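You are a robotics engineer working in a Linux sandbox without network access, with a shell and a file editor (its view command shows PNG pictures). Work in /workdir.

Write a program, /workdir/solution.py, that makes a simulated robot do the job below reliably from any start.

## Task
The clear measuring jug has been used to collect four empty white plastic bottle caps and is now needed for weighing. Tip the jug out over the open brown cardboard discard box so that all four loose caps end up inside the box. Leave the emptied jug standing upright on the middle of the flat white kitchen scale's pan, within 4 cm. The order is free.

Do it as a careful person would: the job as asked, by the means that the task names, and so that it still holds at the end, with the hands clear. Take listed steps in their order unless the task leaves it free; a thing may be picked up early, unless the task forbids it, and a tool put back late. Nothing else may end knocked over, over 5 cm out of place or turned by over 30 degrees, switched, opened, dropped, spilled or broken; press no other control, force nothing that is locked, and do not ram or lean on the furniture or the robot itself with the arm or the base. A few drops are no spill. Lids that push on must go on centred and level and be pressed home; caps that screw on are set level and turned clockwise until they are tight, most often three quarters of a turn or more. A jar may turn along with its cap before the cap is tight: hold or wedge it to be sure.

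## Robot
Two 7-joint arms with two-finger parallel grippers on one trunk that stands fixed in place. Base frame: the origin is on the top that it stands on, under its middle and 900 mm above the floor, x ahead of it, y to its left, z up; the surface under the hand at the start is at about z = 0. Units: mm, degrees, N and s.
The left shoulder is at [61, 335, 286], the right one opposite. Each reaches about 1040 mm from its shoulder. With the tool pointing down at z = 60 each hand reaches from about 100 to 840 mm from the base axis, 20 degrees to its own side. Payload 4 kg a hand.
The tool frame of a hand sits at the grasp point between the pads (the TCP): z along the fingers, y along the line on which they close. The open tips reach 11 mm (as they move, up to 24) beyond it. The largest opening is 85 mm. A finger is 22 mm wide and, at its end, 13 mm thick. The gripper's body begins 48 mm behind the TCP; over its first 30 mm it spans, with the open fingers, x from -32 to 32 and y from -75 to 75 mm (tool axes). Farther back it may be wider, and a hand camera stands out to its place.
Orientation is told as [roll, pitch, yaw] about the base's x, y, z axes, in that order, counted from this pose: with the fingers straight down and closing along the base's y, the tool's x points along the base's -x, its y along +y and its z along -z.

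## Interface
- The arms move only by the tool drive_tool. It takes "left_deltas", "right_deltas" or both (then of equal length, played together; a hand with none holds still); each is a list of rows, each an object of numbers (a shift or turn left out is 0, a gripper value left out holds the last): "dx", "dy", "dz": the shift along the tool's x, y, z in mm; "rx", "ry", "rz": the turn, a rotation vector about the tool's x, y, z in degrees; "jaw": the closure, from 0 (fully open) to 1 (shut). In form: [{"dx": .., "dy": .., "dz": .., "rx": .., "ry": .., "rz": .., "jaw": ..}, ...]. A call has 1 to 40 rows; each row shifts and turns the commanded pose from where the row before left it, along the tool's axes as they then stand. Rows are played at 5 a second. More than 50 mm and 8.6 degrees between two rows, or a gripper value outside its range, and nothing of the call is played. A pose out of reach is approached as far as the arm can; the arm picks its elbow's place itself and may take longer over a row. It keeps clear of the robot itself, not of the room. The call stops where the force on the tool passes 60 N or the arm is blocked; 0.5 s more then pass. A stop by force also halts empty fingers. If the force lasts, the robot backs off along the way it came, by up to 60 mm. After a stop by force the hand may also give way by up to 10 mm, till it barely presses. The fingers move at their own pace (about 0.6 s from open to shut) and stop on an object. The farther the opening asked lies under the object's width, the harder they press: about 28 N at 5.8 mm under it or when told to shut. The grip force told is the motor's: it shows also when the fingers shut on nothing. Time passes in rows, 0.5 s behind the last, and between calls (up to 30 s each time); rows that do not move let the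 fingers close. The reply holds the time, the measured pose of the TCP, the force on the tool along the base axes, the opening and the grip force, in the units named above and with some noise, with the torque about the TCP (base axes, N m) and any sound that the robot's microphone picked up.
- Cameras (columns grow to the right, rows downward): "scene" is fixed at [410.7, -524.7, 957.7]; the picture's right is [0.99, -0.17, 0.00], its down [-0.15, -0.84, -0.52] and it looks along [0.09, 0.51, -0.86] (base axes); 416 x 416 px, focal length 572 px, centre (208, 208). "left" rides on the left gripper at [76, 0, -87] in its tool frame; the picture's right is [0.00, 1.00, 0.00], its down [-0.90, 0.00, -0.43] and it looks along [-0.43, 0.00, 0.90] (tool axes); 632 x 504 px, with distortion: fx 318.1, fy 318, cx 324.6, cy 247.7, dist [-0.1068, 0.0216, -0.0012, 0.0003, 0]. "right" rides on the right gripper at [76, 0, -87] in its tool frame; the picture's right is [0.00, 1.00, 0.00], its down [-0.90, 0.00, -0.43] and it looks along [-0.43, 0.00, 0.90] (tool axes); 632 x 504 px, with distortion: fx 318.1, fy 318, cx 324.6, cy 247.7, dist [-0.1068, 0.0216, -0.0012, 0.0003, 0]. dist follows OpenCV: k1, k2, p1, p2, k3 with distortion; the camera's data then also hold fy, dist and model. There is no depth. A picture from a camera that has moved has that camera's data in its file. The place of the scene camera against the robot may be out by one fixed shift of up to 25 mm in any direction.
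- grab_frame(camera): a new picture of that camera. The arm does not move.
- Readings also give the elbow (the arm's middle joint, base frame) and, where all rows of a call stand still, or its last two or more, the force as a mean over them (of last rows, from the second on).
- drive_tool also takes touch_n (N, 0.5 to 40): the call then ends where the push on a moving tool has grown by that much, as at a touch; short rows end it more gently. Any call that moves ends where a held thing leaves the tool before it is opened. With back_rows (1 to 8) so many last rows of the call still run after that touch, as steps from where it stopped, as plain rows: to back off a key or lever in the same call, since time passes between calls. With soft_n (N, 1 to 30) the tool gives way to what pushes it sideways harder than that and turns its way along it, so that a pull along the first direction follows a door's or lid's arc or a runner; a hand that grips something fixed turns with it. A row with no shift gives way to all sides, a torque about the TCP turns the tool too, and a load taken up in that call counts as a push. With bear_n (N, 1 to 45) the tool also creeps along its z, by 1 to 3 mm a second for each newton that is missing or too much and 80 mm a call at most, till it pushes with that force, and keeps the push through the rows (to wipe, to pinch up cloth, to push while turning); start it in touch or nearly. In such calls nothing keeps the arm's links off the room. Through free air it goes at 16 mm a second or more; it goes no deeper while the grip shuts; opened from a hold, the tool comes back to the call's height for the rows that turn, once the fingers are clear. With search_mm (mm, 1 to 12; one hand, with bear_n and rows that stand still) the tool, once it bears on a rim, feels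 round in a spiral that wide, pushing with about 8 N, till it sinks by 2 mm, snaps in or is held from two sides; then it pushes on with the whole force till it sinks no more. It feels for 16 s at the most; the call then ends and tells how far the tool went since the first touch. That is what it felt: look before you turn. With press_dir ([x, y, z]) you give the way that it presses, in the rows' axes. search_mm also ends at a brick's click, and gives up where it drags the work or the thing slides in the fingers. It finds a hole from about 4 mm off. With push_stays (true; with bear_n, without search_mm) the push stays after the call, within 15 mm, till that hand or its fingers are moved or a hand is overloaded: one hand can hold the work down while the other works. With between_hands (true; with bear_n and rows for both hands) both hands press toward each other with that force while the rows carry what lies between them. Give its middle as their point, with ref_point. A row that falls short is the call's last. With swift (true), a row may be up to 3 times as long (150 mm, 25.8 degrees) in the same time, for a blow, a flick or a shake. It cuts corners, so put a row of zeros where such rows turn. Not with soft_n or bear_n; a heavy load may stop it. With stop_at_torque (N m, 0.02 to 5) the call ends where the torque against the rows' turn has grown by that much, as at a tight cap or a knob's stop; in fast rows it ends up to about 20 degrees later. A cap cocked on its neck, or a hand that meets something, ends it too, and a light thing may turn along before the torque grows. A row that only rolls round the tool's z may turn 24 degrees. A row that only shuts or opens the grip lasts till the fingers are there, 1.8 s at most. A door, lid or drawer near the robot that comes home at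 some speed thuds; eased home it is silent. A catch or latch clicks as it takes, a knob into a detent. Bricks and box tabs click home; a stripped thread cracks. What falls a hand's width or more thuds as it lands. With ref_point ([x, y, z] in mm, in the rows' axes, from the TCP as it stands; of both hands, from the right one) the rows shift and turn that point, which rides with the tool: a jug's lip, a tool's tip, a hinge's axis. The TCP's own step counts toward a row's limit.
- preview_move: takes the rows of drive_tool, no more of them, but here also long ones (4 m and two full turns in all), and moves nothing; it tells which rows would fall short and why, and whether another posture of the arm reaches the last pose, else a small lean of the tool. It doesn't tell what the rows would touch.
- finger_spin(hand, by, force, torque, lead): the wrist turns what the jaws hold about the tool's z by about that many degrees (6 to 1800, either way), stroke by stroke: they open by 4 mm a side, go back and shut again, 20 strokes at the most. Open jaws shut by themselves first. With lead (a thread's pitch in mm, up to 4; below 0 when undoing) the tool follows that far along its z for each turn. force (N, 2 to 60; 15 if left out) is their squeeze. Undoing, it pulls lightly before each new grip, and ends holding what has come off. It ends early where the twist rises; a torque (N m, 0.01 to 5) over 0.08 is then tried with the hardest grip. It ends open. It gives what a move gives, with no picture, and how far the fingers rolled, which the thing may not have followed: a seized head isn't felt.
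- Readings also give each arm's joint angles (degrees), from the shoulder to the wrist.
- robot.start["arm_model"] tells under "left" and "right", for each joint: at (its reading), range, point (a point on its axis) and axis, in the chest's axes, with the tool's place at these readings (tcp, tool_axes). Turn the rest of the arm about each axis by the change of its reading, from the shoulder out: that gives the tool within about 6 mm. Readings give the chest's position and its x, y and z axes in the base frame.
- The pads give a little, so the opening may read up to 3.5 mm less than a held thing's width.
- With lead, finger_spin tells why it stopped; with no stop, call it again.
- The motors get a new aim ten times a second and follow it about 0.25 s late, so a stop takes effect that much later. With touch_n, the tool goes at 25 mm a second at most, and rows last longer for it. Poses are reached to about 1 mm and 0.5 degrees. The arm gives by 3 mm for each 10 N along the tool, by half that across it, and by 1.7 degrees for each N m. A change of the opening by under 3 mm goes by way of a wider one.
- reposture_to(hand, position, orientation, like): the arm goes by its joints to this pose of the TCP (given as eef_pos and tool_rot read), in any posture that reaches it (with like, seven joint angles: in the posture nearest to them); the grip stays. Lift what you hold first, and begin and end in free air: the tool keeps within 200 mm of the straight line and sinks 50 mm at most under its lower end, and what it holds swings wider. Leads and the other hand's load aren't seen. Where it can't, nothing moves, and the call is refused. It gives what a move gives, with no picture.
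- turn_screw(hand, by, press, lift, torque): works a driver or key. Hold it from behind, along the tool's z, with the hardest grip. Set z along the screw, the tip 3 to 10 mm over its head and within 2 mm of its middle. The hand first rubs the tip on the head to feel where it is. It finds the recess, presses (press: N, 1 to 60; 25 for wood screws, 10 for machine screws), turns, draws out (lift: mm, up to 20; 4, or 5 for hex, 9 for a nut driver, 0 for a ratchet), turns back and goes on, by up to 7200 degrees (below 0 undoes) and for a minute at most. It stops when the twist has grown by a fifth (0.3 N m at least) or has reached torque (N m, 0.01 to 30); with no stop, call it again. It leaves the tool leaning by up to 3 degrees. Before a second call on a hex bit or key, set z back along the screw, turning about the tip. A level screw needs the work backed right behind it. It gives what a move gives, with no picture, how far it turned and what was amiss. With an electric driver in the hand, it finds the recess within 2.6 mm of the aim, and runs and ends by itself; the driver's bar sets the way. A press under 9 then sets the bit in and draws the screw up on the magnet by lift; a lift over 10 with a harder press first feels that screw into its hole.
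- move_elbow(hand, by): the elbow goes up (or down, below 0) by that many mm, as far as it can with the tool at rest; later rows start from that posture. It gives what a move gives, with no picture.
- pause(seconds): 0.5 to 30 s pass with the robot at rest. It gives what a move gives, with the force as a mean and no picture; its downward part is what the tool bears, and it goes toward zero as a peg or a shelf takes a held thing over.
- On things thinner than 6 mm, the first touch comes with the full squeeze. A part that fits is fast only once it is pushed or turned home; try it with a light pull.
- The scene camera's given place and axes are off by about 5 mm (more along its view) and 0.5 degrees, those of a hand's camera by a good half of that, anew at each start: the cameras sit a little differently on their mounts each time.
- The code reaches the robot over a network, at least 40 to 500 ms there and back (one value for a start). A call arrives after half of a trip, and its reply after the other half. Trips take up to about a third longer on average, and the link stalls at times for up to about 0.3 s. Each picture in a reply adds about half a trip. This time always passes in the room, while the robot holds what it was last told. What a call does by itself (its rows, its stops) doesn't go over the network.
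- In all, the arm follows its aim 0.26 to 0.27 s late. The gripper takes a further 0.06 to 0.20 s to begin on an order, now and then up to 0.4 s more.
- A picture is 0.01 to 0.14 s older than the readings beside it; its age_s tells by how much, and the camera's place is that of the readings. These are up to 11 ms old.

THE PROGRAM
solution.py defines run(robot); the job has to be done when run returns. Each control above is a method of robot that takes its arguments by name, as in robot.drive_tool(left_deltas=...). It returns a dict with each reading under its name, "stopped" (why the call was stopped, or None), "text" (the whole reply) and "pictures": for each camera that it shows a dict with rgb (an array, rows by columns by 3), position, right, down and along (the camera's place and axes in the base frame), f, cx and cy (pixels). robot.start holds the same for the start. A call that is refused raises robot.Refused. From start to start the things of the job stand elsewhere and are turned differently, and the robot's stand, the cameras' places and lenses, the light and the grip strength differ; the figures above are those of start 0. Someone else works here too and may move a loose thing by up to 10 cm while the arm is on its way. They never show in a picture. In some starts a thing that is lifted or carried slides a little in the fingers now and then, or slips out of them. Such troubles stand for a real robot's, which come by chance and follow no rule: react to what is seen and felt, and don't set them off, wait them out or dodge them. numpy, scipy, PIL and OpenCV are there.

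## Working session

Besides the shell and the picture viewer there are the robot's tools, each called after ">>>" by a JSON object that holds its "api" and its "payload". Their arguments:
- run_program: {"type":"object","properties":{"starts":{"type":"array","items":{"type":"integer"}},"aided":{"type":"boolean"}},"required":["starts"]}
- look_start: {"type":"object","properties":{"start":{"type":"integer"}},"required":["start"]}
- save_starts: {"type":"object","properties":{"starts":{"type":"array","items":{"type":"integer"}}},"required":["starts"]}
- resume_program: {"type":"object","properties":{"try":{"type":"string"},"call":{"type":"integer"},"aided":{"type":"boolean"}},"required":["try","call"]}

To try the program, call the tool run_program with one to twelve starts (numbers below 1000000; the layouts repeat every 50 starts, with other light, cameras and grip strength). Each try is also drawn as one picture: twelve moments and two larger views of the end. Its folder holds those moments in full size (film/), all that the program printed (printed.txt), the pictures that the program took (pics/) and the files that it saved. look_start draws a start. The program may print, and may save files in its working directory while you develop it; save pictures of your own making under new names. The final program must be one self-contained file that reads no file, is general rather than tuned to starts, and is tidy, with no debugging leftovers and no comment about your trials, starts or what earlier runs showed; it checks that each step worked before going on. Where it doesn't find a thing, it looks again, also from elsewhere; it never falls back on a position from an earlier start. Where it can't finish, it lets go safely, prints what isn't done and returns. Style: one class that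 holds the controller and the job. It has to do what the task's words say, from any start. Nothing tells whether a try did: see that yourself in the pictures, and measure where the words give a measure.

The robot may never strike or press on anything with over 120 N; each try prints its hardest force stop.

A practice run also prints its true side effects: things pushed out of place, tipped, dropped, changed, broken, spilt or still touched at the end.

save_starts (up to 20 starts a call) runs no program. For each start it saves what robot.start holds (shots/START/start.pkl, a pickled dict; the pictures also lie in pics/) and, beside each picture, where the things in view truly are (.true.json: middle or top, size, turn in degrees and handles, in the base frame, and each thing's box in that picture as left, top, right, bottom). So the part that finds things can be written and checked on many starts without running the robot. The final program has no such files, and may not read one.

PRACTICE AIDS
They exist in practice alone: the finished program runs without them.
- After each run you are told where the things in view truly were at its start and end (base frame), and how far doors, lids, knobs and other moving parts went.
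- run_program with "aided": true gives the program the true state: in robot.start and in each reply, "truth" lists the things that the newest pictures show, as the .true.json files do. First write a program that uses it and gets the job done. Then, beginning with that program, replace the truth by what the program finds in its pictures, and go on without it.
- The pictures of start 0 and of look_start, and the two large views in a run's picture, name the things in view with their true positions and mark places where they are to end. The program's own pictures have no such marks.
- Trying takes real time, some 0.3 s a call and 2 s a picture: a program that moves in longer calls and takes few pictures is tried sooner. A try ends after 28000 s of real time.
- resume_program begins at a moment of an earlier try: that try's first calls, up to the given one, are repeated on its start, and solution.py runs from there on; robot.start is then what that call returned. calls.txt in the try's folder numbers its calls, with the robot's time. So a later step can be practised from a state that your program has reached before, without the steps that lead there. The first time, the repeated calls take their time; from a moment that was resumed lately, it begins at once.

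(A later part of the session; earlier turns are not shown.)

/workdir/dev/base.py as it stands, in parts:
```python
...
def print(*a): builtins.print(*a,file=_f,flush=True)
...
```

```bash
cd /workdir/dev; cp sol.py sol_v6.py; for d in 91036 91032 91029; do echo == $d; sed -n '/DROP/,$p' ../runs/040_start$d/trace.txt | grep -v "scale_model\|see_box\|^grip\|<withdraw\|rep:find_jug\|rep:find_patch" | python -c "
import sys,re
out=[];last=''
for l in sys.stdin:
    l=l.rstrip()
    if '_model' in l:
        p=l.split(); 
        if ' 18. ]' in l or '18.]' in l: continue
        out[-1]+=' | '+p[0][:4]+' '+p[1]+' '+re.search(r'\[.*\]',l).group(0).replace('  ',' ')[:-4]
    elif l.startswith(' look'):
        m=re.search(r'\((\[.*?\]).*, (\d+)\)',l); out.append('  '+' '.join(l.split()[1:3])+(' T'+m.group(1)+m.group(2) if m else ''))
    else: out.append(l[:48])
print('\n'.join(o for o in out if ' left' not in o)[:5200])"; done
```

```text
== 91036
DROP
play<put_on_scale r t 77.2 [502, -112, 305] Fz 0
  12 right T[463.0, 5.0, 48.0]86 | jug_ 0.51 [626.5 500.   | bare 0.37 [ 635.5 -412.   
  13 right T[463.0, 5.0, 48.0]86 | jug_ 0.54 [ 503.5 -353.5   | bare 0.38 [707.5 -97.  
  14 right T[463.0, 5.0, 48.0]86 | jug_ 0.49 [ 670. -374.5   | bare 0.37 [760. -10. 
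  15 right T[463.0, 5.0, 48.0]86 | jug_ 0.53 [ 325. -167.5   | bare 0.38 [ 620.5 -215.5  
  16 right T[463.0, 5.0, 48.0]86
    see_patch [476.    5.1   0. ]
play<find_fallen r t 116.6 [502, 6, 311] Fz -0.3
  17 right T[463.0, 5.0, 48.0]86 | fall 0.68 [474.5 -23.4  
play<turn_fallen r t 121.6 [472, -56, 299] Fz -0
play<turn_fallen r t 123.1 [473, -55, 200] Fz -1
play<turn_fallen r t 128.6 [474, -55, 91] Fz 1.8
play<turn_fallen r t 133.6 [570, -17, 90] Fz 8.5
play<find_fallen r t 136.8 [564, -18, 310] Fz 0.
  18 right T[507.0, -31.0, 48.0]86 | fall 0.83 [507.5 -18.  
rep:stand_up<recover r t 146.6 [418, -14, 308] F
play<stand_up r t 156.3 [473, -16, 113] Fz 0.7 w
play<stand_up r t 162.7 [471, -19, 168] Fz -2.9 
play<stand_up r t 166.0 [471, -17, 126] Fz -0.9 
play<stand_up r t 169.7 [467, -18, 347] Fz 0.4 w
rep:stand_up<recover r t 175.7 [420, -30, 430] F
play<find_handle r t 179.0 [402, -92, 400] Fz -0
  19 right T[421.0, -26.0, 73.0]0 | jug_ 0.97 [430.5 -13.7   | bare 1.36 [430.5 -12.2  
play<find_handle r t 183.2 [432, -12, 340] Fz 1.
  20 right T[421.0, -26.0, 73.0]0 | jug_ 1.01 [429. -15.2   | bare 1.17 [429. -13.7  
    find_handle (array([429. , -13.7,   0. ]), 2
    grip_side -215
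play<pick_up r t 188.8 [382, 18, 305] Fz 0.6 w 5
play<pick_up r t 190.4 [384, 19, 189] Fz -1.2 w 
  21 right T[476.0, -8.0, 73.0]0 | jug_ 0.92 [483.  2.8   | bare 0.84 [483.  2.8  
  23 right T[503.0, 1.0, 73.0]0 | jug_ 0.92 [512.5 12.5   | bare 0.84 [512.5 12.5  
play<find_handle r t 207.7 [488, -63, 399] Fz -0
  24 right T[503.0, 1.0, 73.0]0 | jug_ 0.97 [512.5 14.   | bare 1.33 [511. 14. 
play<find_handle r t 212.3 [511, 14, 340] Fz -0.
  25 right T[503.0, 1.0, 73.0]0 | jug_ 1.06 [512.5 12.5   | bare 1.19 [511.  12.5  
    find_handle (array([511. ,  12.5,   0. ]), 2
    grip_side -215
play<pick_up r t 218.1 [464, 46, 305] Fz 1.0 w 5
play<pick_up r t 219.6 [464, 46, 189] Fz -0.4 w 
  26 right T[503.0, 1.0, 73.0]0 | jug_ 1.04 [512.5 12.5   | bare 0.91 [512.5 14.  
play<pick_up r t 224.4 [468, 43, 115] Fz 0.7 w 5
  27 right T[503.0, 1.0, 73.0]0 | jug_ 1.02 [511.  12.5   | bare 0.74 [512.5 12.5  
play<pick_up r t 227.8 [466, 45, 146] Fz -0.5 w 
play<pick_up r t 230.3 [465, 47, 305] Fz -1.4 w 
play<put_on_scale r t 233.9 [502, -110, 306] Fz 
play<find_scale r t 235.1 [501, -109, 306] Fz -1
  28 right T[482.0, -163.0, 263.0]0
play<put_on_scale r t 236.8 [503, -150, 305] Fz 
play<put_on_scale r t 238.3 [504, -149, 173] Fz 
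  29 right T[484.0, -202.0, 131.0]0
play<set_down r t 242.1 [503, -147, 134] Fz -1.4
  30 right T[485.0, -200.0, 91.0]0 | jug_ 0.47 [ 493.5 -206.5   | bare 0.36 [ 378. -269.5  
== 91032
DROP
play<pour r t 40.8 [394, 11, 305] Fz -0.1 w 0.3 
  7 right T[310.0, 62.0, 51.0]86 | jug_ 0.55 [ 743.5 -224.5   | bare 0.40 [ 512.5 -292.   
  8 right T[310.0, 62.0, 51.0]86 | jug_ 0.50 [596.5 549.5   | bare 0.37 [605.5 482.  
  9 right T[310.0, 62.0, 51.0]86 | jug_ 0.50 [737.5  3.5   | bare 0.45 [ 482.5 -286.   
  10 right T[310.0, 62.0, 51.0]86 | jug_ 0.56 [ 578.5 -299.5   | bare 0.41 [ 650.5 -190.   
  11 right T[310.0, 62.0, 51.0]86
    see_patch [355.4  51.7   0. ]
play<find_fallen r t 76.0 [381, 53, 310] Fz -0.5
  12 right T[310.0, 62.0, 51.0]86 | fall 0.55 [326.9 68.2  
play<turn_fallen r t 79.1 [345, 42, 301] Fz -0.6
play<turn_fallen r t 80.3 [346, 43, 198] Fz 0.0 
play<turn_fallen r t 85.4 [347, 42, 97] Fz 2.0 w
play<turn_fallen r t 90.8 [577, 34, 93] Fz 8.5 w
play<find_fallen r t 93.5 [572, 33, 310] Fz 0.3 
  13 right T[532.0, 13.0, 50.0]86 | fall 0.73 [534.5 25.5  
rep:stand_up<recover r t 102.6 [446, 13, 308] Fz
play<stand_up r t 111.8 [501, 20, 112] Fz 0.2 w 
play<stand_up r t 117.6 [498, 18, 168] Fz -2.0 w
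play<stand_up r t 120.7 [498, 19, 127] Fz -0.9 w
play<stand_up r t 124.0 [494, 16, 347] Fz 0.3 w 
rep:stand_up<recover r t 129.6 [420, -30, 430] F
play<find_handle r t 132.7 [430, -61, 400] Fz 0.
  14 right T[454.0, -2.0, 73.0]0 | jug_ 0.65 [452.3 11.4   | bare 0.83 [452.3  9.9  
play<find_handle r t 136.8 [453, 9, 340] Fz 0.8 
  15 right T[454.0, -2.0, 73.0]0 | jug_ 0.64 [456.8 11.4   | bare 0.71 [455.3 11.4  
    find_handle (array([455.3,  11.4,   0. ]), 2
    grip_side -180
play<pick_up r t 141.0 [398, 12, 306] Fz 0.7 w 5
play<pick_up r t 142.3 [398, 11, 189] Fz 0.7 w 5
  16 right T[454.0, -2.0, 73.0]0 | jug_ 0.58 [453.8  9.9   | bare 0.55 [455.3  9.9  
play<pick_up r t 146.3 [398, 11, 116] Fz -0.4 w 
  17 right T[454.0, -2.0, 73.0]0 | jug_ 0.50 [455.3  9.9   | bare 0.29 [455.3  9.9  
  19 right T[454.0, -2.0, 73.0]0 | jug_ 0.66 [455.5 11.   | bare 0.69 [455.5 12.5  
  20 right T[454.0, -2.0, 73.0]0 | jug_ 0.59 [458.5 11.   | bare 0.60 [458.5 11.  
  21 right T[454.0, -2.0, 73.0]0 | jug_ 0.57 [454.  12.5   | bare 0.50 [452.5 11.  
  22 right T[454.0, -2.0, 73.0]0 | jug_ 0.59 [ 578.5 -299.5   | bare 0.41 [457.  12.5  
  23 right T[454.0, -2.0, 73.0]0
    see_patch None
  24 right T[454.0, -2.0, 73.0]0
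    see_patch None
  25 right T[454.0, -2.0, 73.0]0
    see_patch None
  26 right T[454.0, -2.0, 73.0]0
    see_patch [521.4  27.    0. ]
play<find_fallen r t 182.3 [546, 25, 308] Fz 0.0
  27 right T[454.0, -2.0, 73.0]0 | fall 0.53 [476.4 -9.  
play<turn_fallen r t 189.0 [445, -9, 302] Fz 1.0
play<turn_fallen r t 190.2 [444, -11, 199] Fz 1.
play<turn_fallen r t 193.1 [444, -11, 150] Fz 0.
  29 right T[454.0, -2.0, 73.0]0 | jug_ 0.67 [455.5 11.   | bare 0.71 [455.5 11.  
  30 right T[454.0, -2.0, 73.0]0 | jug_ 0.62 [458.5 11.   | bare 0.62 [458.5 11.  
  31 right T[454.0, -2.0, 73.0]0 | jug_ 0.56 [454.  12.5   | bare 0.51 [452.5 11.  
  32 right T[454.0, -2.0, 73.0]0 | jug_ 0.54 [ 578.5 -301.    | bare 0.41 [457.  12.5  
  33 right T[454.0, -2.0, 73.0]0
    see_patch None
  34 right T[454.0, -2.0, 73.0]0
    see_patch [519.   -7.6   0. ]
play<find_fallen r t 228.8 [544, -8, 310] Fz -1.
  35 right T[454.0, -2.0, 73.0]0 | fall 0.52 [477. -10.6  
play<turn_fallen r t 235.4 [445, -14, 302] Fz 0.
play<turn_fallen r t 236.5 [445, -15, 197] Fz -0
play<turn_fallen r t 239.5 [444, -12, 150] Fz 0.
  37 right T[454.0, -2.0, 73.0]0 | jug_ 0.68 [455.5 11.   | bare 0.71 [455.5 11.  
  38 right T[454.0, -2.0, 73.0]0 | jug_ 0.62 [457. 11.  | bare 0.64 [458.5 11.  
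  39 right T[454.0, -2.0, 73.0]0 | jug_ 0.57 [454.  12.5   | bare 0.51 [452.5 11.  
  40 right T[454.0, -2.0, 73.0]0 | jug_ 0.55 [ 577. -299.5   | bare 0.39 [455.5 12.5  
  41 right T[454.0, -2.0, 73.0]0
    see_patch [503.6  44.    0. ]
play<find_fallen r t 274.9 [528, 43, 311] Fz 0.1
  42 right T[454.0, -2.0, 73.0]0 | fall 0.32 [488.6 63.5  
  43 right T[454.0, -2.0, 73.0]0 | jug_ 0.61 [455.6 11.   | bare 0.87 [455.6 11.  
play<find_handle r t 279.2 [430, -64, 400] Fz 0.
  44 right T[454.0, -2.0, 73.0]0 | jug_ 0.64 [452.6 11.   | bare 0.83 [452.6  9.5  
play<find_handle r t 283.4 [453, 10, 341] Fz -0.
  45 right T[454.0, -2.0, 73.0]0 | jug_ 0.66 [455.6 11.   | bare 0.73 [455.6 11.  
    find_handle (array([455.6,  11. ,   0. ]), 2
    grip_side -180
play<pick_up r t 287.6 [398, 10, 304] Fz 0.5 w 8
play<pick_up r t 288.9 [400, 11, 190] Fz -0.1 w 
  46 right T[454.0, -2.0, 73.0]0 | jug_ 0.57 [454.1 11.   | bare 0.58 [455.6 11.  
play<pick_up r t 292.9 [399, 11, 115] Fz 0.3 w 5
  47 right T[454.0, -2.0, 73.0]0 | jug_ 0.49 [455.6  9.5   | bare 0.31 [455.6 11.  
  49 right T[454.0, -2.0, 73.0]0 | jug_ 0.70 [455.5 11.   | bare 0.70 [455.5 11.  
  50 right T[454.0, -2.0, 73.0]0 | jug_ 0.59 [457. 11.  | bare 0.58 [458.5 11.  
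  51 right T[454.0, -2.0, 73.0]0 | jug_ 0.56 [454.  12.5   | bare 0.48 [452.5 11.  
  52 right T[454.0, -2.0, 73.0]0 | jug_ 0.57 [ 577. -299.5   | bare 0.41 [455.5 12.5  
  53 right T[454.0, -2.0, 73.0]0
    see_patch [501.7  44.4   0. ]
play<find_fallen r t 324.8 [525, 46, 309] Fz 0.6
  54 right T[454.0, -2.0, 73.0]0 | fall 0.31 [482.2 20.4  
  55 right T[454.0, -2.0, 73.0]0 | jug_ 0.62 [455.2 11.4   | bare 0.87 [455.2 11.4
== 91029
DROP
play<pick_up r t 35.8 [511, 6, 305] Fz 0.0 w 0.0
  7 right T[450.0, -36.0, 60.0]74 | jug_ 0.55 [ 506.5 -370.    | bare 0.60 [ 479.5 -296.5  
  8 right T[450.0, -36.0, 60.0]74 | jug_ 0.53 [635.5 239.   | bare 0.37 [ 478. -284.5  
  9 right T[450.0, -36.0, 60.0]74 | jug_ 0.50 [ 733. -380.5   | bare 0.50 [ 419.5 -359.5  
  10 right T[450.0, -36.0, 60.0]74 | jug_ 0.52 [ 635.5 -206.5   | bare 0.44 [392.5 236.  
  11 right T[450.0, -36.0, 60.0]74
    see_patch [479.6 -10.1   0. ]
play<find_fallen r t 65.0 [505, -10, 312] Fz 0.3
  12 right T[450.0, -36.0, 60.0]74 | fall 0.72 [470.6 -32.6  
play<turn_fallen r t 69.8 [482, -3, 299] Fz -0.6
play<turn_fallen r t 71.1 [482, -3, 202] Fz 0.1 
play<turn_fallen r t 76.0 [482, -1, 105] Fz -0.8
play<turn_fallen r t 79.9 [476, 36, 91] Fz 8.2 w
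play<find_fallen r t 88.0 [468, 34, 308] Fz -0.4
  13 right T[413.0, 45.0, 48.0]86 | fall 0.79 [417.5 33.  
rep:stand_up<recover r t 97.5 [328, 24, 308] Fz 
play<stand_up r t 106.9 [384, 29, 113] Fz 1.4 w 
play<stand_up r t 112.7 [381, 30, 171] Fz -1.9 w
play<stand_up r t 116.0 [382, 29, 129] Fz -0.2 w
play<stand_up r t 119.5 [376, 29, 347] Fz 0.3 w 
rep:stand_up<recover r t 125.6 [420, -30, 430] F
play<find_handle r t 128.9 [314, -52, 399] Fz -0
  14 right T[332.0, 36.0, 73.0]0 | jug_ 0.44 [340.9 21.6   | bare 0.68 [340.9 21.6  
play<find_handle r t 133.0 [340, 22, 341] Fz 0.1
  15 right T[332.0, 36.0, 73.0]0 | jug_ 0.67 [343.9 23.1   | bare 0.59 [343.9 23.1  
    find_handle (array([343.9,  23.1,   0. ]), 1
    grip_side -145
play<pick_up r t 136.6 [298, -9, 305] Fz 0.3 w 5
play<pick_up r t 138.1 [298, -10, 190] Fz 0.8 w 
  16 right T[332.0, 36.0, 73.0]0 | jug_ 0.61 [340.9 23.1   | bare 0.47 [340.9 23.1  
play<pick_up r t 142.4 [294, -8, 114] Fz -0.7 w 
  17 right T[332.0, 36.0, 73.0]0 | jug_ 0.54 [340.9 21.6   | bare 0.33 [340.9 23.1  
  19 right T[332.0, 36.0, 73.0]0 | jug_ 0.63 [343. 23.  | bare 1.03 [343. 23. 
play<find_handle r t 156.3 [318, -53, 400] Fz 0.
  20 right T[332.0, 36.0, 73.0]0 | jug_ 0.43 [340.  21.5   | bare 0.70 [341.5 21.5  
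play<find_handle r t 160.6 [341, 22, 340] Fz 0.5
  21 right T[332.0, 36.0, 73.0]0 | jug_ 0.67 [343. 23.  | bare 0.59 [343.  24.5  
    find_handle (array([343.,  23.,   0.]), 125)
    grip_side -145
play<pick_up r t 164.2 [297, -10, 304] Fz -0.1 w
play<pick_up r t 165.7 [297, -9, 190] Fz -0.3 w 
  22 right T[332.0, 36.0, 73.0]0 | jug_ 0.62 [341.5 23.   | bare 0.48 [341.5 23.  
play<pick_up r t 169.9 [295, -8, 115] Fz 0.7 w 5
  23 right T[332.0, 36.0, 73.0]0 | jug_ 0.53 [341.5 23.   | bare 0.35 [341.5 23.  
  25 right T[332.0, 36.0, 73.0]0 | jug_ 0.64 [344.5 23.   | bare 1.03 [343. 23. 
play<find_handle r t 184.0 [318, -53, 400] Fz -1
  26 right T[332.0, 36.0, 73.0]0 | jug_ 0.41 [218.5 -44.5   | bare 0.67 [343.  21.5  
play<find_handle r t 188.0 [344, 21, 341] Fz -0.
  27 right T[332.0, 36.0, 73.0]0 | jug_ 0.70 [343. 23.  | bare 0.62 [343.  24.5  
    find_handle (array([343.,  23.,   0.]), 125)
    grip_side -145
play<pick_up r t 191.7 [296, -9, 304] Fz -0.3 w 
play<pick_up r t 193.2 [297, -10, 189] Fz 0.9 w 
  28 right T[332.0, 36.0, 73.0]0 | jug_ 0.62 [341.5 23.   | bare 0.47 [341.5 23.  
play<pick_up r t 197.3 [296, -9, 116] Fz 0.0 w 5
  29 right T[332.0, 36.0, 73.0]0 | jug_ 0.51 [341.5 21.5   | bare 0.35 [341.5 23.  
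  31 right T[332.0, 36.0, 73.0]0 | jug_ 0.64 [344.5 24.5   | bare 1.00 [344.5 23.  
play<find_handle r t 210.9 [321, -53, 399] Fz 0.
  32 right T[332.0, 36.0, 73.0]0 | jug_ 0.44 [218.5 -44.5   | bare 0.67 [343.  21.5  
play<find_handle r t 215.0 [343, 21, 339] Fz -0.
  33 right T[332.0, 36.0, 73.0]0 | jug_ 0.70 [341.5 23.   | bare 0.60 [341.5 23.  
    find_handle (array([341.5,  23. ,   0. ]), 1
    grip_side -145
play<pick_up r t 218.6 [294, -9, 305] Fz 0.1 w 5
play<pick_up r t 220.2 [296, -9, 190] Fz 0.1 w 5
  34 right T[332.0, 36.0, 73.0]0 | jug_ 0.61 [341.5 21.5   | bare 0.47 [341.5 23.  
play<pick_up r t 224.5 [293, -12, 115] Fz -0.4 w
  35 right T[332.0, 36.0, 73.0]0 | jug_ 0.54 [341.5 21.5   | bare 0.34 [341.5 23.  
play<pick_up r t 227.8 [296, -11, 145] Fz -1.7 w
play<pick_up r t 229.7 [293, -12, 304] Fz -2.3 w
play<pour r t 234.7 [407, 18, 305] Fz -0.8 w 5.3
rep:pour<work r t 235.8 [406, 18, 305] Fz -1.4 w
play<pour r t 238.7 [405, 4, 381] Fz -1.0 w 5.3 
play<pour r t 242.3 [424, 400, 385] Fz -2.0 w 5.
    box_moved False
play<pour r t 244.2 [419, 369, 352] Fz -2.3 w 5.
play<pour r t 248.1 [413, 308, 313] Fz -1.7 w 5.
play<shake r t 250.8 [414, 308, 313] Fz -2.3 w 5
play<check_pour r t 259.3 [405, -59, 304] Fz -1.
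play<count_boxed l t 261.2 [371, 309, 414] Fz -1
rep:watch<count_boxed l t 264.2 [356, 377, 577] 
  40 right T[414.0, -117.0, 260.0]0
play<put_on_scale r t 265.4 [405, -58, 305] Fz -
play<find_scale r t 266.2 [405, -57, 306] Fz -2.
  41 right T[414.0, -116.0, 261.0]1
play<put_on_scale r t 267.6 [403, -99, 305] Fz -
play<put_on_scale r t 269.1 [403, -100, 173] Fz 
  42 right T[413.0, -160.0, 128.0]1
play<set_down r t 272.6 [404, -100, 136] Fz -2.0
  43 right T[414.0, -158.0, 91.0]0 | jug_ 0.58 [ 395. -159.  | bare 0.53 [ 395. -157.5  
```

```bash
cd /workdir/dev && cat sol.py
```

```text
"""Tip the bottle caps from the measuring jug into the discard box and stand the jug on the scale.

The right hand pinches the jug's wall from above and does the work; the left hand keeps out of
the way and lends its camera. Lengths are in mm and angles in degrees, in the base frame.
"""
from collections import namedtuple
from itertools import product

import cv2
import numpy as np
from scipy import fft
from scipy.spatial.transform import Rotation, Slerp

# The things
CAPS = 4
CAP_RADIUS, CAP_TOP = 19.5, 20.5
JUG_HEIGHT, RIM_RADIUS, FOOT_RADIUS = 145.0, 60.0, 40.3
BOX_HEIGHT, BOX_SIZE = 150.0, np.array([260.0, 180.0])
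PAN_HEIGHT = 18.0

# The part of the shelf that is searched, as a grid
GRID = 2.0
SHELF_X, SHELF_Y = np.arange(160.0, 780.0, GRID), np.arange(-420.0, 600.0, GRID)

# The grip, from the middle of the jug's mouth; the hand leans as the wall does
GRIP_POINT = np.array([0.0, -56.5, -30.0])
GRIP_LEAN = 4.0
JAW_WIDE, JAW_OPEN, JAW_SHUT = 0.0, 0.4, 1.0
WALL_WIDTHS = (1.2, 9.0)

# The way of the jug's mouth. It is tipped part of the way before it goes over the box, which
# keeps the wrist bent and the elbow up; the caps stay put until the jug is past level.
CARRY_HEIGHT = 335.0
TURNING_PLACE = np.array([400.0, -40.0, CARRY_HEIGHT])
POUR_HEADING = 85.0
POUR_YAW = POUR_HEADING - 270.0
CARRY_TILT, LEVEL_TILT, POUR_TILT = 75.0, 92.0, 122.0
GENTLE_SHAKE, HARD_SHAKE = 30.0, 60.0

# A fallen jug is slid to this place, from the pan's middle, and gripped at this lean
RIGHTING_PLACE = np.array([43.0, 190.0, 0.0])
RIGHTING_LEAN = 50.0

# Where the right hand, and the left hand's camera, look from
SEARCH_PLACES = ((420, -30, 430), (400, 70, 400), (420, -200, 430), (330, -30, 400))
WATCH_PLACES = ((400, 400, 680), (350, 340, 700), (460, 360, 700))
WATCH_TARGET = (330, 270, 100)

# Joint angles that hold the elbows high, clear of the furniture
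SEARCH_POSTURE = [38, 22, 0, 55, 0, 102, 140]
TURNING_POSTURE = [57, 27, 18, 71, -6, 85, -45]
RIGHTING_POSTURE = [62, 35, 10, 110, 60, 28, -30]
WATCH_POSTURE = [-28, 0, 0, 60, -20, 105, 20]

# How far beyond the pan's middle the wrist stays clear of the shelf's back wall
WRIST_DEPTH = 132.0

PLACING_TOLERANCE = 22.0
ATTEMPTS, KNOCKS = 8, 2

DOWN = np.diag([-1.0, 1.0, -1.0])
UP = np.array([0.0, 0.0, 1.0])

Match = namedtuple("Match", "score place yaw")
Box = namedtuple("Box", "place size yaw")


class JugJob:
    """The controller of both arms, the eyes and the job itself."""

    def __init__(self, robot):
        self.robot = robot
        self.state = robot.start
        self.scale = None
        self.box = None
        self.taken_from = None
        self.failed_sides = []
        self.holding = False
        self.knocks = 0
        self.pours = 0
        self.emptied = False
        self.boxed = 0
        self.build_models()

    # ------------------------------------------------------------------ the job

    def run(self):
        """Work until the job is done, starting over from a safe pose after each setback."""
        for _ in range(ATTEMPTS):
            if self.attempt(self.work):
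                self.report()
                return
            self.attempt(self.withdraw)
            if self.knocks >= KNOCKS:
                break
        self.attempt(self.give_up)
        if not self.emptied:
            print("Not done: the caps are not all tipped into the box.")
        print("Not done: the emptied jug does not stand on the middle of the scale.")

    def attempt(self, step):
        try:
            step()
        except (RuntimeError, self.robot.Refused) as setback:
            print(f"Setback: {setback}")
            return False
        return True

    def work(self):
        """Do whatever is still to be done; a step that did not work raises RuntimeError."""
        if not self.holding:
            self.box = self.find_box()
            jug = self.find_jug()
            if self.pours and not self.emptied:
                self.boxed = self.count_boxed()
                self.emptied = self.boxed >= CAPS
            if jug is None and self.taken_from:
                jug = self.recover()
            if jug is None:
                raise RuntimeError(f"the {'jug' if self.scale else 'scale'} is not in sight")
            if self.emptied and self.on_pan(jug):
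                return
            self.pick_up(jug)
        if not self.emptied:
            self.pour()
            self.check_pour()
        self.put_on_scale()

    def pick_up(self, jug):
        """Pinch the wall clear of handle and spout, looking again at each stage, and lift."""
        jug, handle = self.find_handle(jug)
        side = self.grip_side(jug, handle)
        turn = self.turn("z", side + 90)
        self.swing([jug[0], jug[1], CARRY_HEIGHT], side + 90)
        self.reach([(jug + (JUG_HEIGHT + 75) * UP, turn)], jaw=JAW_OPEN)
        jug = self.confirm_jug(self.look("right"), jug, 20)
        touched = self.reach([(jug + JUG_HEIGHT * UP, turn)], step=10, touch_n=6)
        self.confirm_jug(self.look("right"), jug, 10)
        self.failed_sides.append(side)
        if touched:
            raise RuntimeError("the fingers met something on their way down to the jug")
        self.grip(JAW_SHUT)
        self.taken_from = jug, side + 90
        self.holding = True
        self.check_grip()
        self.failed_sides.clear()
        self.reach([(jug + (JUG_HEIGHT + 30) * UP, turn)], step=10)
        self.reach([([jug[0], jug[1], CARRY_HEIGHT], turn)])

    def pour(self):
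        """Tip the jug over the middle of the box, gripped side up, shake it and right it again."""
        self.swing(TURNING_PLACE, POUR_YAW)
        self.reposture("right", *self.pose("right"), TURNING_POSTURE)
        self.reach([(TURNING_PLACE, self.tipped(CARRY_TILT))])
        self.box = self.find_box()
        before = self.look("left")
        self.reach([self.pouring_pose(CARRY_TILT)])
        if self.box_moved(before, self.look("left")):
            raise RuntimeError("the box has moved")
        self.reach([self.pouring_pose(tilt) for tilt in np.linspace(CARRY_TILT, LEVEL_TILT, 4)])
        self.reach([self.pouring_pose(tilt) for tilt in np.linspace(LEVEL_TILT, POUR_TILT, 7)],
                   turn_step=2)
        self.shake(hard=self.pours > 0)
        self.pours += 1
        self.withdraw()

    def shake(self, hard):
        """Shake the jug along its length to loosen a cap that clings."""
        stroke = HARD_SHAKE if hard else GENTLE_SHAKE
        rows = [{"dz": stroke * way} for way in (0, 1, -1, 1, -1, 1, -1, 0, 0, 0)]
        self.play("right", rows, swift=hard)

    def pouring_pose(self, tilt):
        """The jug's pose with its lip over the box and its foot above the bottles beside it."""
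        foot_drop = JUG_HEIGHT * np.cos(np.radians(tilt))
        lip = (self.box.place + self.turn("z", POUR_HEADING) @ [35, 0, 0]
               + (BOX_HEIGHT + 50 + max(0.0, 40 + foot_drop)) * UP)
        return lip + self.tipped(tilt) @ [0, -RIM_RADIUS, 0], self.tipped(tilt)

    def check_pour(self):
        """Count the caps in the box; a short count calls for a second pour.

        Caps may hide each other, so if the count is still short, a look into the jug decides.
        """
        self.swing(self.above_scale(), POUR_YAW)
        self.boxed = self.count_boxed()
        if self.boxed < CAPS and self.pours < 2:
            raise RuntimeError(f"only {self.boxed} caps show in the box")
        self.check_empty(self.look("right"), self.jug_pose()[0] - JUG_HEIGHT * UP)

    def check_empty(self, picture, jug):
        self.emptied = self.boxed >= CAPS or not self.see_cap(picture, jug)
        if not self.emptied:
            raise RuntimeError("a cap is still in the jug")

    def put_on_scale(self):
        """Stand the jug on the pan's middle, then see that it is there and empty."""
        self.swing(self.above_scale(), POUR_YAW)
        self.scale = self.find_scale()
        pan = self.scale.place
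        self.swing([pan[0], pan[1], CARRY_HEIGHT], POUR_YAW)
        self.reach([(pan + (JUG_HEIGHT + 40) * UP, self.tipped(0))])
        seen = self.see_scale(self.look("right"), self.scale)
        if seen and np.linalg.norm(seen.place - pan) > 15:
            self.scale = seen
            raise RuntimeError("the scale has moved")
        self.set_down(pan)
        picture = self.look("right")
        self.scale = self.see_scale(picture, self.scale) or self.scale
        jug = self.confirm_jug(picture, pan, 100)
        self.check_empty(picture, jug)
        if not self.on_pan(jug):
            raise RuntimeError("the jug stands off the middle of the pan")

    def set_down(self, place):
        """Lower the upright jug until it touches, let go and lift the hand out of it."""
        turn = self.jug_pose()[1]
        if not self.reach([(place + (JUG_HEIGHT - 12) * UP, turn)], step=4, touch_n=3):
            raise RuntimeError("the jug found nothing to stand on")
        self.holding = False
        self.withdraw()

    def recover(self):
        """Roughly where a dropped jug stands; if it lies on its side, it is stood up first."""
        patch = self.find_patch()
        jug = self.find_fallen(patch, range(0, 360, 3))
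        if jug is None:
            return self.confirm_jug(self.look("right"), patch, 80)
        jug = self.find_fallen(self.turn_fallen(jug), range(150, 211, 2))
        if jug is None:
            raise RuntimeError("the fallen jug did not follow the fingers")
        return self.stand_up(jug)

    def turn_fallen(self, jug):
        """Straddle a lying jug and slide it to the righting place, its mouth toward the robot."""
        axis = self.turn("z", jug.yaw)[:, 0]
        saddle = jug.place - 32 * axis
        if saddle[0] > self.deepest():
            raise RuntimeError("the fallen jug lies too near the back wall")
        yaw, swivel = jug.yaw % 180 - 180, 180 - jug.yaw
        first, halfway, last = (self.turn("z", yaw + part * swivel) @ DOWN for part in (0, 0.5, 1))
        self.hover(saddle + 300 * UP, yaw)
        self.drive("right", [(saddle + 200 * UP, first)], jaw=JAW_WIDE)
        touched = self.drive("right", [(saddle + 75 * UP, first)], step=5, touch_n=6)
        position = self.pose("right")[0] - 20 * axis
        if not touched or position[2] > 2 * RIM_RADIUS:
            raise RuntimeError("the fingers did not come to rest on the fallen jug")
        middle = self.scale.place * [1, 1, 0] + RIGHTING_PLACE
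        goal = middle + [32, 0, position[2]]
        self.drive("right", [(position, first), ((position + goal) / 2, halfway), (goal, last)],
                   step=10, turn_step=5, bear_n=8)
        self.withdraw()
        return middle

    def stand_up(self, jug):
        """Pinch the top of a lying jug's mouth, lift it and tell where it was set on its foot."""
        axis = self.turn("z", jug.yaw)[:, 0]
        leaning, upright = (self.turn("zyz", [-90, -lean, jug.yaw - 180]) @ DOWN
                            for lean in (RIGHTING_LEAN, GRIP_LEAN))
        pinch = jug.place + 36 * axis + 113 * UP
        before = pinch - 70 * leaning[:, 2]
        self.reposture("right", before + 150 * UP, leaning, RIGHTING_POSTURE)
        try:
            way_in = [(before, leaning), (pinch, leaning)]
            if self.drive("right", way_in, step=10, jaw=JAW_WIDE, touch_n=6):
                raise RuntimeError("the fingers met something on their way to the fallen jug")
            self.grip(JAW_SHUT)
            self.holding = True
            way_up = [(pinch - 40 * axis + 62 * UP, leaning), (pinch + 62 * UP, upright)]
            self.drive("right", way_up, step=8)
            self.drive("right", [(pinch - 12 * UP, upright)], step=4, touch_n=3)
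        finally:
            self.holding = False
            self.grip(JAW_OPEN)
            position, rotation = self.pose("right")
            position -= 70 * rotation[:, 2]
            self.drive("right", [(position, rotation), (position + 150 * UP, rotation)])
            self.reposture("right", SEARCH_PLACES[0], DOWN, SEARCH_POSTURE)
        return jug.place + 80 * axis

    def withdraw(self):
        """Bring the right hand, with or without the jug, upright to the carrying height."""
        if not self.holding and self.state["right_width"] < RIM_RADIUS / 2:
            self.grip(JAW_OPEN)
        mouth, turn = self.jug_pose()
        above = [mouth[0], mouth[1], max(mouth[2], CARRY_HEIGHT)]
        tilt = np.degrees(np.arccos(np.clip(turn[2, 2], -1, 1)))
        if tilt < 20:
            self.reach([(above, turn)])
        else:
            turn = self.tipped(min(tilt, CARRY_TILT + 5))
            self.reach([(above, turn), (TURNING_PLACE, turn)])
            self.reach([(TURNING_PLACE, self.tipped(0))])

    def give_up(self):
        """Put the jug back as it stood when it was taken."""
        if self.holding:
            place, yaw = self.taken_from
            self.swing([place[0], place[1], CARRY_HEIGHT], yaw)
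            self.set_down(place)

    def report(self):
        if self.boxed >= CAPS:
            print("Done: the four caps are in the box and the empty jug stands on the scale.")
        else:
            print("Perhaps not done: the empty jug stands on the scale, but only "
                  f"{self.boxed} of the four caps can be told apart in the box.")

    def above_scale(self):
        """A place beside the pan's middle from which the camera sees the scale past the jug."""
        return np.array([self.scale.place[0], self.scale.place[1] + 40, CARRY_HEIGHT])

    def deepest(self):
        return self.scale.place[0] + WRIST_DEPTH

    def on_pan(self, jug):
        return np.linalg.norm(jug - self.scale.place) < PLACING_TOLERANCE

    def grip_side(self, jug, handle):
        """The bearing of the wall to pinch: square to the handle, within the wrist's range."""
        beside_bottles = jug[1] < self.scale.place[1] + 60
        wanted = POUR_YAW - 90 if beside_bottles else -90

        def cost(side):
            knuckle = jug + self.turn("z", side) @ [110, 0, 0]
            blocked = self.inside(knuckle, self.box.place, self.box.size / 2 + 20, self.box.yaw)
            from_handle = 90 if handle is None else abs((side - handle + 180) % 360 - 180)
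            blocked = blocked or not 50 <= from_handle <= 120
            by_wall = jug[0] + 78 * np.cos(np.radians(side)) > self.deepest()
            failures = sum(abs(side - failed) < 35 for failed in self.failed_sides)
            return blocked, by_wall, failures, 3 * abs(from_handle - 90) + abs(side - wanted)

        return min(range(-300, -74, 5), key=cost)

    # ------------------------------------------------------------------ searching

    def find_jug(self):
        """The foot of the standing jug, or None; the scale is looked for along with it."""
        for place in SEARCH_PLACES:
            self.reposture("right", place, DOWN, SEARCH_POSTURE)
            picture = self.look("right")
            self.scale = self.see_scale(picture) or self.scale
< truncated lines 344-474 >
... floor takes a least number of caps to cover."""
        box = self.see_box(picture) or self.box
        warmth = self.top_view(picture, self.tints(picture)[0], SHELF_X, SHELF_Y, CAP_TOP)[0]
        floor = self.inside(self.shelf_grid(), box.place, box.size / 2, box.yaw)
        white = np.uint8((warmth < 0.6 * np.median(warmth[floor])) & floor)
        areas = cv2.connectedComponentsWithStats(white)[2][1:, cv2.CC_STAT_AREA] * GRID ** 2
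        covers = areas / (np.pi * CAP_RADIUS ** 2)
        return int(np.ceil(covers[(covers > 0.25) & (covers < CAPS + 1.5)] / 1.35).sum())

    def cardboard(self, picture, height):
        warmth, green = self.tints(picture)
        brown = np.float32((warmth > 0.3) & (green > -0.1) & (green < 0.15))
        view, seen = self.top_view(picture, brown, SHELF_X, SHELF_Y, height)
        return np.uint8(seen & (view > 0.5))

    def tints(self, picture):
        """Red against blue, and green against both, with the bare shelf taken as grey."""
        logs = np.log(cv2.GaussianBlur(np.float32(picture["rgb"]), (0, 0), 1) + 2)
        view, seen = self.top_view(picture, logs, SHELF_X[::4], SHELF_Y[::4], 0.0)
        light = view[seen].mean(axis=1)
        logs -= np.median(view[seen][light >= np.median(light)], axis=0)
        red, green, blue = np.moveaxis(logs, 2, 0)
        return red - blue, green - (red + blue) / 2

    # ------------------------------------------------------------------ outlines

    def build_models(self):
        """A model is a list of (height, signed, weight, outline).

        An outline is two rows of complex numbers: points, and the ways in which the picture
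        gets lighter there. An outline that is not signed matches an edge of either sense.
        """
        arc, line, join = self.arc, self.line, np.hstack
        top = CAP_RADIUS - 1
        unlike_glare = join([arc(top - 6.5), arc(top + 6.5)])
        self.cap_model = [(CAP_TOP, True, 1.0, arc(top, inward=True)),
                          (CAP_TOP, True, 0.8, unlike_glare)]
        caps = join([arc(top, CAP_RADIUS * (1 + 1j) * 1j ** k, inward=True) for k in range(4)])
        foot = join([arc(FOOT_RADIUS - 2.3, inward=True), arc(FOOT_RADIUS + 2.3)])
        self.jug_model = [(CAP_TOP, True, 1.0, caps), (1.0, True, 1.0, foot)]
        self.bare_model = [(JUG_HEIGHT, True, 0.78, arc(RIM_RADIUS)), (1.0, True, 0.78, foot)]
        spout = RIM_RADIUS * np.exp(1j * np.radians(142))
        rim = join([arc(RIM_RADIUS, span=(-142, 142)), line(spout, -73 + 3j),
                    line(-73 - 3j, spout.conjugate())])
        handle = join([line(62 - 11.5j, 98 - 11.5j), line(98 + 11.5j, 62 + 11.5j)])
        self.rim_model = [(JUG_HEIGHT, True, 0.5, rim), (JUG_HEIGHT - 13, True, 0.5, handle)]
        sides = join([line(-70 - 49j, 70 - 60j), line(70 + 60j, -70 + 49j)])
        mouth = line(69 - 30j, 69 + 30j)
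        self.fallen_model = [(55.0, True, 0.7, sides), (116.0, True, 0.15, mouth)]
        for height, inner, outer in ((98.0, 0j, 18j), (92.0, 18j, 33j), (81.0, 33j, 42j)):
            foot_end = join([line(-73 + outer, -73 + inner), line(-73 - inner, -73 - outer)])
            self.fallen_model.append((height, True, 0.05, foot_end))
        display_and_key = join([self.oblong(-116, -91, 30, 0), arc(9, -103 - 55j)])
        self.scale_model = [(0.0, False, 0.6, self.oblong(-128, 92, 85, 20)),
                            (0.0, True, 0.4, display_and_key)]

    @staticmethod
    def arc(radius, centre=0j, span=(0, 360), inward=False):
        count = int(np.radians(span[1] - span[0]) * radius)
        way = np.exp(1j * np.radians(np.linspace(*span, count, endpoint=False)))
        return np.stack([centre + radius * way, -way if inward else way])

    @staticmethod
    def line(start, end):
        points = np.linspace(start, end, int(abs(end - start)))
        return np.stack([points, np.full(points.shape, -1j * (end - start) / abs(end - start))])

    def oblong(self, near, far, half_width, radius):
        side = half_width - radius
        corners = [complex(far - radius, side), complex(near + radius, side),
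                   complex(near + radius, -side), complex(far - radius, -side)]
        parts = []
        for k, corner in enumerate(corners):
            out = radius * 1j ** (k + 1)
            parts += [self.arc(radius, corner, (90 * k, 90 * k + 90)),
                      self.line(corner + out, corners[(k + 1) % 4] + out)]
        return np.hstack(parts)

    def match(self, picture, model, centre, reach, yaws, cell):
        """The place and turn, on the level of centre, where a model best fits the edges."""
        matches = self.matches(picture, model, centre, reach, yaws, cell)
        return max(matches, key=lambda match: match.score)

    def matches(self, picture, model, centre, reach, yaws, cell):
        """The model's best fit at each of these turns."""
        margin = int(max(np.abs(outline[0]).max() for *_, outline in model) / cell) + 3
        counts = [2 * int(extent / cell) + 1 for extent in reach]
        shape = [fft.next_fast_len(count + 2 * margin) for count in counts]
        xs, ys = (middle + cell * (np.arange(size) - count // 2 - margin)
                  for middle, size, count in zip(centre, shape, counts))
        spectra = [fft.fft2(self.edges(picture, xs, ys, centre[2] + height) ** (1 if signed else 2))
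                   for height, signed, _, _ in model]
        for yaw in yaws:
            total = 0
            for (_, signed, weight, outline), spectrum in zip(model, spectra):
                points, ways = outline * np.exp(1j * np.radians(yaw))
                cells = tuple(np.rint([points.real / cell, points.imag / cell]).astype(int))
                kernel = np.zeros(shape, np.complex64)
                np.add.at(kernel, cells, ways ** (1 if signed else 2) * weight / len(points))
                total = total + spectrum * fft.fft2(kernel).conj()
            scores = fft.ifft2(total).real[margin:margin + counts[0], margin:margin + counts[1]]
            i, j = np.unravel_index(scores.argmax(), scores.shape)
            place = np.array([xs[margin + i], ys[margin + j], centre[2]])
            yield Match(float(scores[i, j]), place, float(yaw))

    def edges(self, picture, xs, ys, height):
        """The gradient of a top view as complex numbers: near 1 at an edge, near 0 in the grain."""
        grey = np.log(np.float32(picture["rgb"]).mean(axis=2) + 8)
        view, seen = self.top_view(picture, grey, xs, ys, height)
        view = cv2.GaussianBlur(view, (0, 0), 0.9)
        gradient = cv2.Sobel(view, cv2.CV_32F, 0, 1) + 1j * cv2.Sobel(view, cv2.CV_32F, 1, 0)
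        grain = 2.5 * np.median(np.abs(gradient[seen])) if seen.any() else 1.0
        return np.complex64(seen * gradient / np.hypot(np.abs(gradient), grain + 1e-4))

    @staticmethod
    def top_view(picture, image, xs, ys, height):
        """An image resampled on a level grid, and which of the cells the camera sees."""
        points = np.stack(np.broadcast_arrays(xs[:, None], ys[None, :], height), axis=-1)
        axes = np.transpose([picture["right"], picture["down"], picture["along"]])
        x, y, depth = np.moveaxis(np.float32((points - picture["position"]) @ axes), 2, 0)
        x, y = x / np.maximum(depth, 1), y / np.maximum(depth, 1)
        k1, k2, p1, p2, k3 = picture.get("dist", (0, 0, 0, 0, 0))
        r2 = np.minimum(x * x + y * y, 4)
        radial = 1 + r2 * (k1 + r2 * (k2 + r2 * k3))
        u = picture["cx"] + picture["f"] * (x * radial + 2 * p1 * x * y + p2 * (r2 + 2 * x * x))
        v = picture["cy"] + picture.get("fy", picture["f"]) * (
            y * radial + 2 * p2 * x * y + p1 * (r2 + 2 * y * y))
        seen = (r2 < 4) & (u > 1) & (v > 1) & (u < image.shape[1] - 2) & (v < image.shape[0] - 2)
        view = cv2.remap(image, np.float32(u), np.float32(v), cv2.INTER_CUBIC,
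                         borderMode=cv2.BORDER_REPLICATE)
        return view, seen

    @staticmethod
    def search_area(near):
        """Middle and half size of the whole shelf, or of the surroundings of a place."""
        if near is None:
            middle = np.array([SHELF_X.mean(), SHELF_Y.mean(), 0.0])
            return middle, (np.ptp(SHELF_X) / 2, np.ptp(SHELF_Y) / 2)
        return np.array([near[0], near[1], 0.0]), (130, 130)

    @staticmethod
    def shelf_grid():
        return np.stack(np.broadcast_arrays(SHELF_X[:, None], SHELF_Y[None, :], 0.0), axis=-1)

    def inside(self, points, middle, half_size, yaw):
        local = (points - middle) @ self.turn("z", yaw)
        return np.all(np.abs(local[..., :2]) < half_size, axis=-1)

    def look(self, camera):
        return self.robot.grab_frame(camera=camera)["pictures"][camera]

    # ------------------------------------------------------------------ moving

    @staticmethod
    def turn(axes, angles):
        return Rotation.from_euler(axes, angles, degrees=True).as_matrix()

    def tipped(self, tilt):
        """The jug's rotation when it is tipped with its gripped side on top."""
        return self.turn("zyz", [POUR_YAW - POUR_HEADING, -tilt, POUR_HEADING])

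    def pose(self, hand):
        rotation = self.turn("xyz", self.state[f"{hand}_tool_rot"]) @ DOWN
        return np.array(self.state[f"{hand}_eef_pos"], float), rotation

    def jug_pose(self):
        """The mouth and rotation of a jug that sits in the right hand as it was gripped."""
        position, rotation = self.pose("right")
        turn = rotation @ DOWN @ self.turn("x", -GRIP_LEAN)
        return position - turn @ GRIP_POINT, turn

    def yaws_to(self, yaw):
        """Stages of a turn of the right hand about the vertical that the wrist can follow."""
        now = (self.state["right_tool_rot"][2] + 290) % 360 - 290
        return np.linspace(now, yaw, 5)[1:]

    def hover(self, position, yaw):
        """Move the empty right hand, pointing straight down, and stop short of the back wall."""
        position = np.minimum(position, [self.deepest(), np.inf, np.inf])
        positions = np.linspace(self.pose("right")[0], position, 5)[1:]
        self.drive("right", [(place, self.turn("z", angle) @ DOWN)
                             for place, angle in zip(positions, self.yaws_to(yaw))])

    def swing(self, mouth, yaw):
        """Carry the upright jug to a place, and turn it there."""
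        stages = [(mouth, self.turn("z", angle)) for angle in self.yaws_to(yaw)]
        self.reach([(mouth, self.jug_pose()[1])] + stages)

    def reach(self, jug_poses, **options):
        """Move the right hand through these (mouth, rotation) poses of the jug."""
        lean = self.turn("x", GRIP_LEAN) @ DOWN
        poses = [(mouth + turn @ GRIP_POINT, turn @ lean) for mouth, turn in jug_poses]
        touched = self.drive("right", poses, **options)
        if not touched and np.linalg.norm(self.pose("right")[0] - poses[-1][0]) > 20:
            raise RuntimeError("the right hand fell short of its aim")
        return touched

    def watch(self, place):
        """Hold the left camera high over the shelf, out of the right arm's way."""
        position, rotation = self.camera_pose(place, WATCH_TARGET)
        if np.linalg.norm(position - self.pose("left")[0]) > 10:
            self.reposture("left", position, rotation, WATCH_POSTURE)

    def reposture(self, hand, position, rotation, like):
        """Bring a hand to a pose by its joints, in the posture nearest to these joint angles."""
        angles = Rotation.from_matrix(rotation @ DOWN).as_euler("xyz", degrees=True)
        self.state = self.robot.reposture_to(hand=hand, position=[float(x) for x in position],
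                                             orientation=angles.tolist(), like=like)
        self.check_grip()
        self.check_stop(hand)

    def camera_pose(self, place, target):
        """The left hand's pose that puts its camera at place, facing target, its top edge ahead."""
        mount = self.robot.start["pictures"]["left"]
        position = np.array(self.robot.start["left_eef_pos"])
        rotation = self.turn("xyz", self.robot.start["left_tool_rot"]) @ DOWN
        offset = rotation.T @ (mount["position"] - position)
        mount_axes = rotation.T @ np.transpose([mount["right"], mount["down"], mount["along"]])
        along = np.subtract(target, place) / np.linalg.norm(np.subtract(target, place))
        right = np.cross(along, [1, 0, 0]) / np.linalg.norm(along[1:])
        rotation = np.transpose([right, np.cross(along, right), along]) @ mount_axes.T
        return place - rotation @ offset, rotation

    def drive(self, hand, poses, step=35, turn_step=7, jaw=None, **options):
        """Move a hand through these (position, rotation) poses; tell whether a touch ended it."""
        positions, rotations = zip(self.pose(hand), *poses)
        positions, rotations = np.array(positions), Rotation.from_matrix(np.array(rotations))
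        shifts = np.linalg.norm(np.diff(positions, axis=0), axis=1) / step
        turns = np.degrees((rotations[:-1].inv() * rotations[1:]).magnitude()) / turn_step
        marks = np.append(0, np.cumsum(np.maximum(shifts, turns) + 1e-6))
        times = np.linspace(0, marks[-1], int(np.ceil(marks[-1])) + 1)
        positions = np.transpose([np.interp(times, marks, axis) for axis in positions.T])
        rotations = Slerp(marks, rotations)(times)
        steps = np.hstack([rotations[:-1].inv().apply(np.diff(positions, axis=0)),
                           (rotations[:-1].inv() * rotations[1:]).as_rotvec(degrees=True)])
        rows = [dict(zip(("dx", "dy", "dz", "rx", "ry", "rz"), row)) for row in steps.tolist()]
        if jaw is not None:
            rows[0]["jaw"] = jaw
        return self.play(hand, rows, **options)

    def play(self, hand, rows, **options):
        """Play rows on a hand; a stop is a setback unless it is the touch that was asked for."""
        for first in range(0, len(rows), 40):
            deltas = {f"{hand}_deltas": rows[first:first + 40]}
            self.state = self.robot.drive_tool(**deltas, **options)
            self.check_grip()
            if self.state["stopped"] and "touch_n" in options:
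                return True
            self.check_stop(hand)
        return False

    def grip(self, jaw):
        self.state = self.robot.drive_tool(right_deltas=[{"jaw": jaw}])

    def check_stop(self, hand):
        if self.state["stopped"]:
            self.knocks += 1
            raise RuntimeError(f"the {hand} arm was stopped: {self.state['stopped']}")

    def check_grip(self):
        """Make sure of the jug in the hand; a doubtful opening is read again once it is steady."""
        def pinched(state):
            return WALL_WIDTHS[0] < state["right_width"] < WALL_WIDTHS[1]

        if self.holding and not pinched(self.state) and not pinched(self.robot.pause(seconds=1)):
            self.holding = False
            raise RuntimeError("the jug's wall is not between the fingers")


def run(robot):
    JugJob(robot).run()
```

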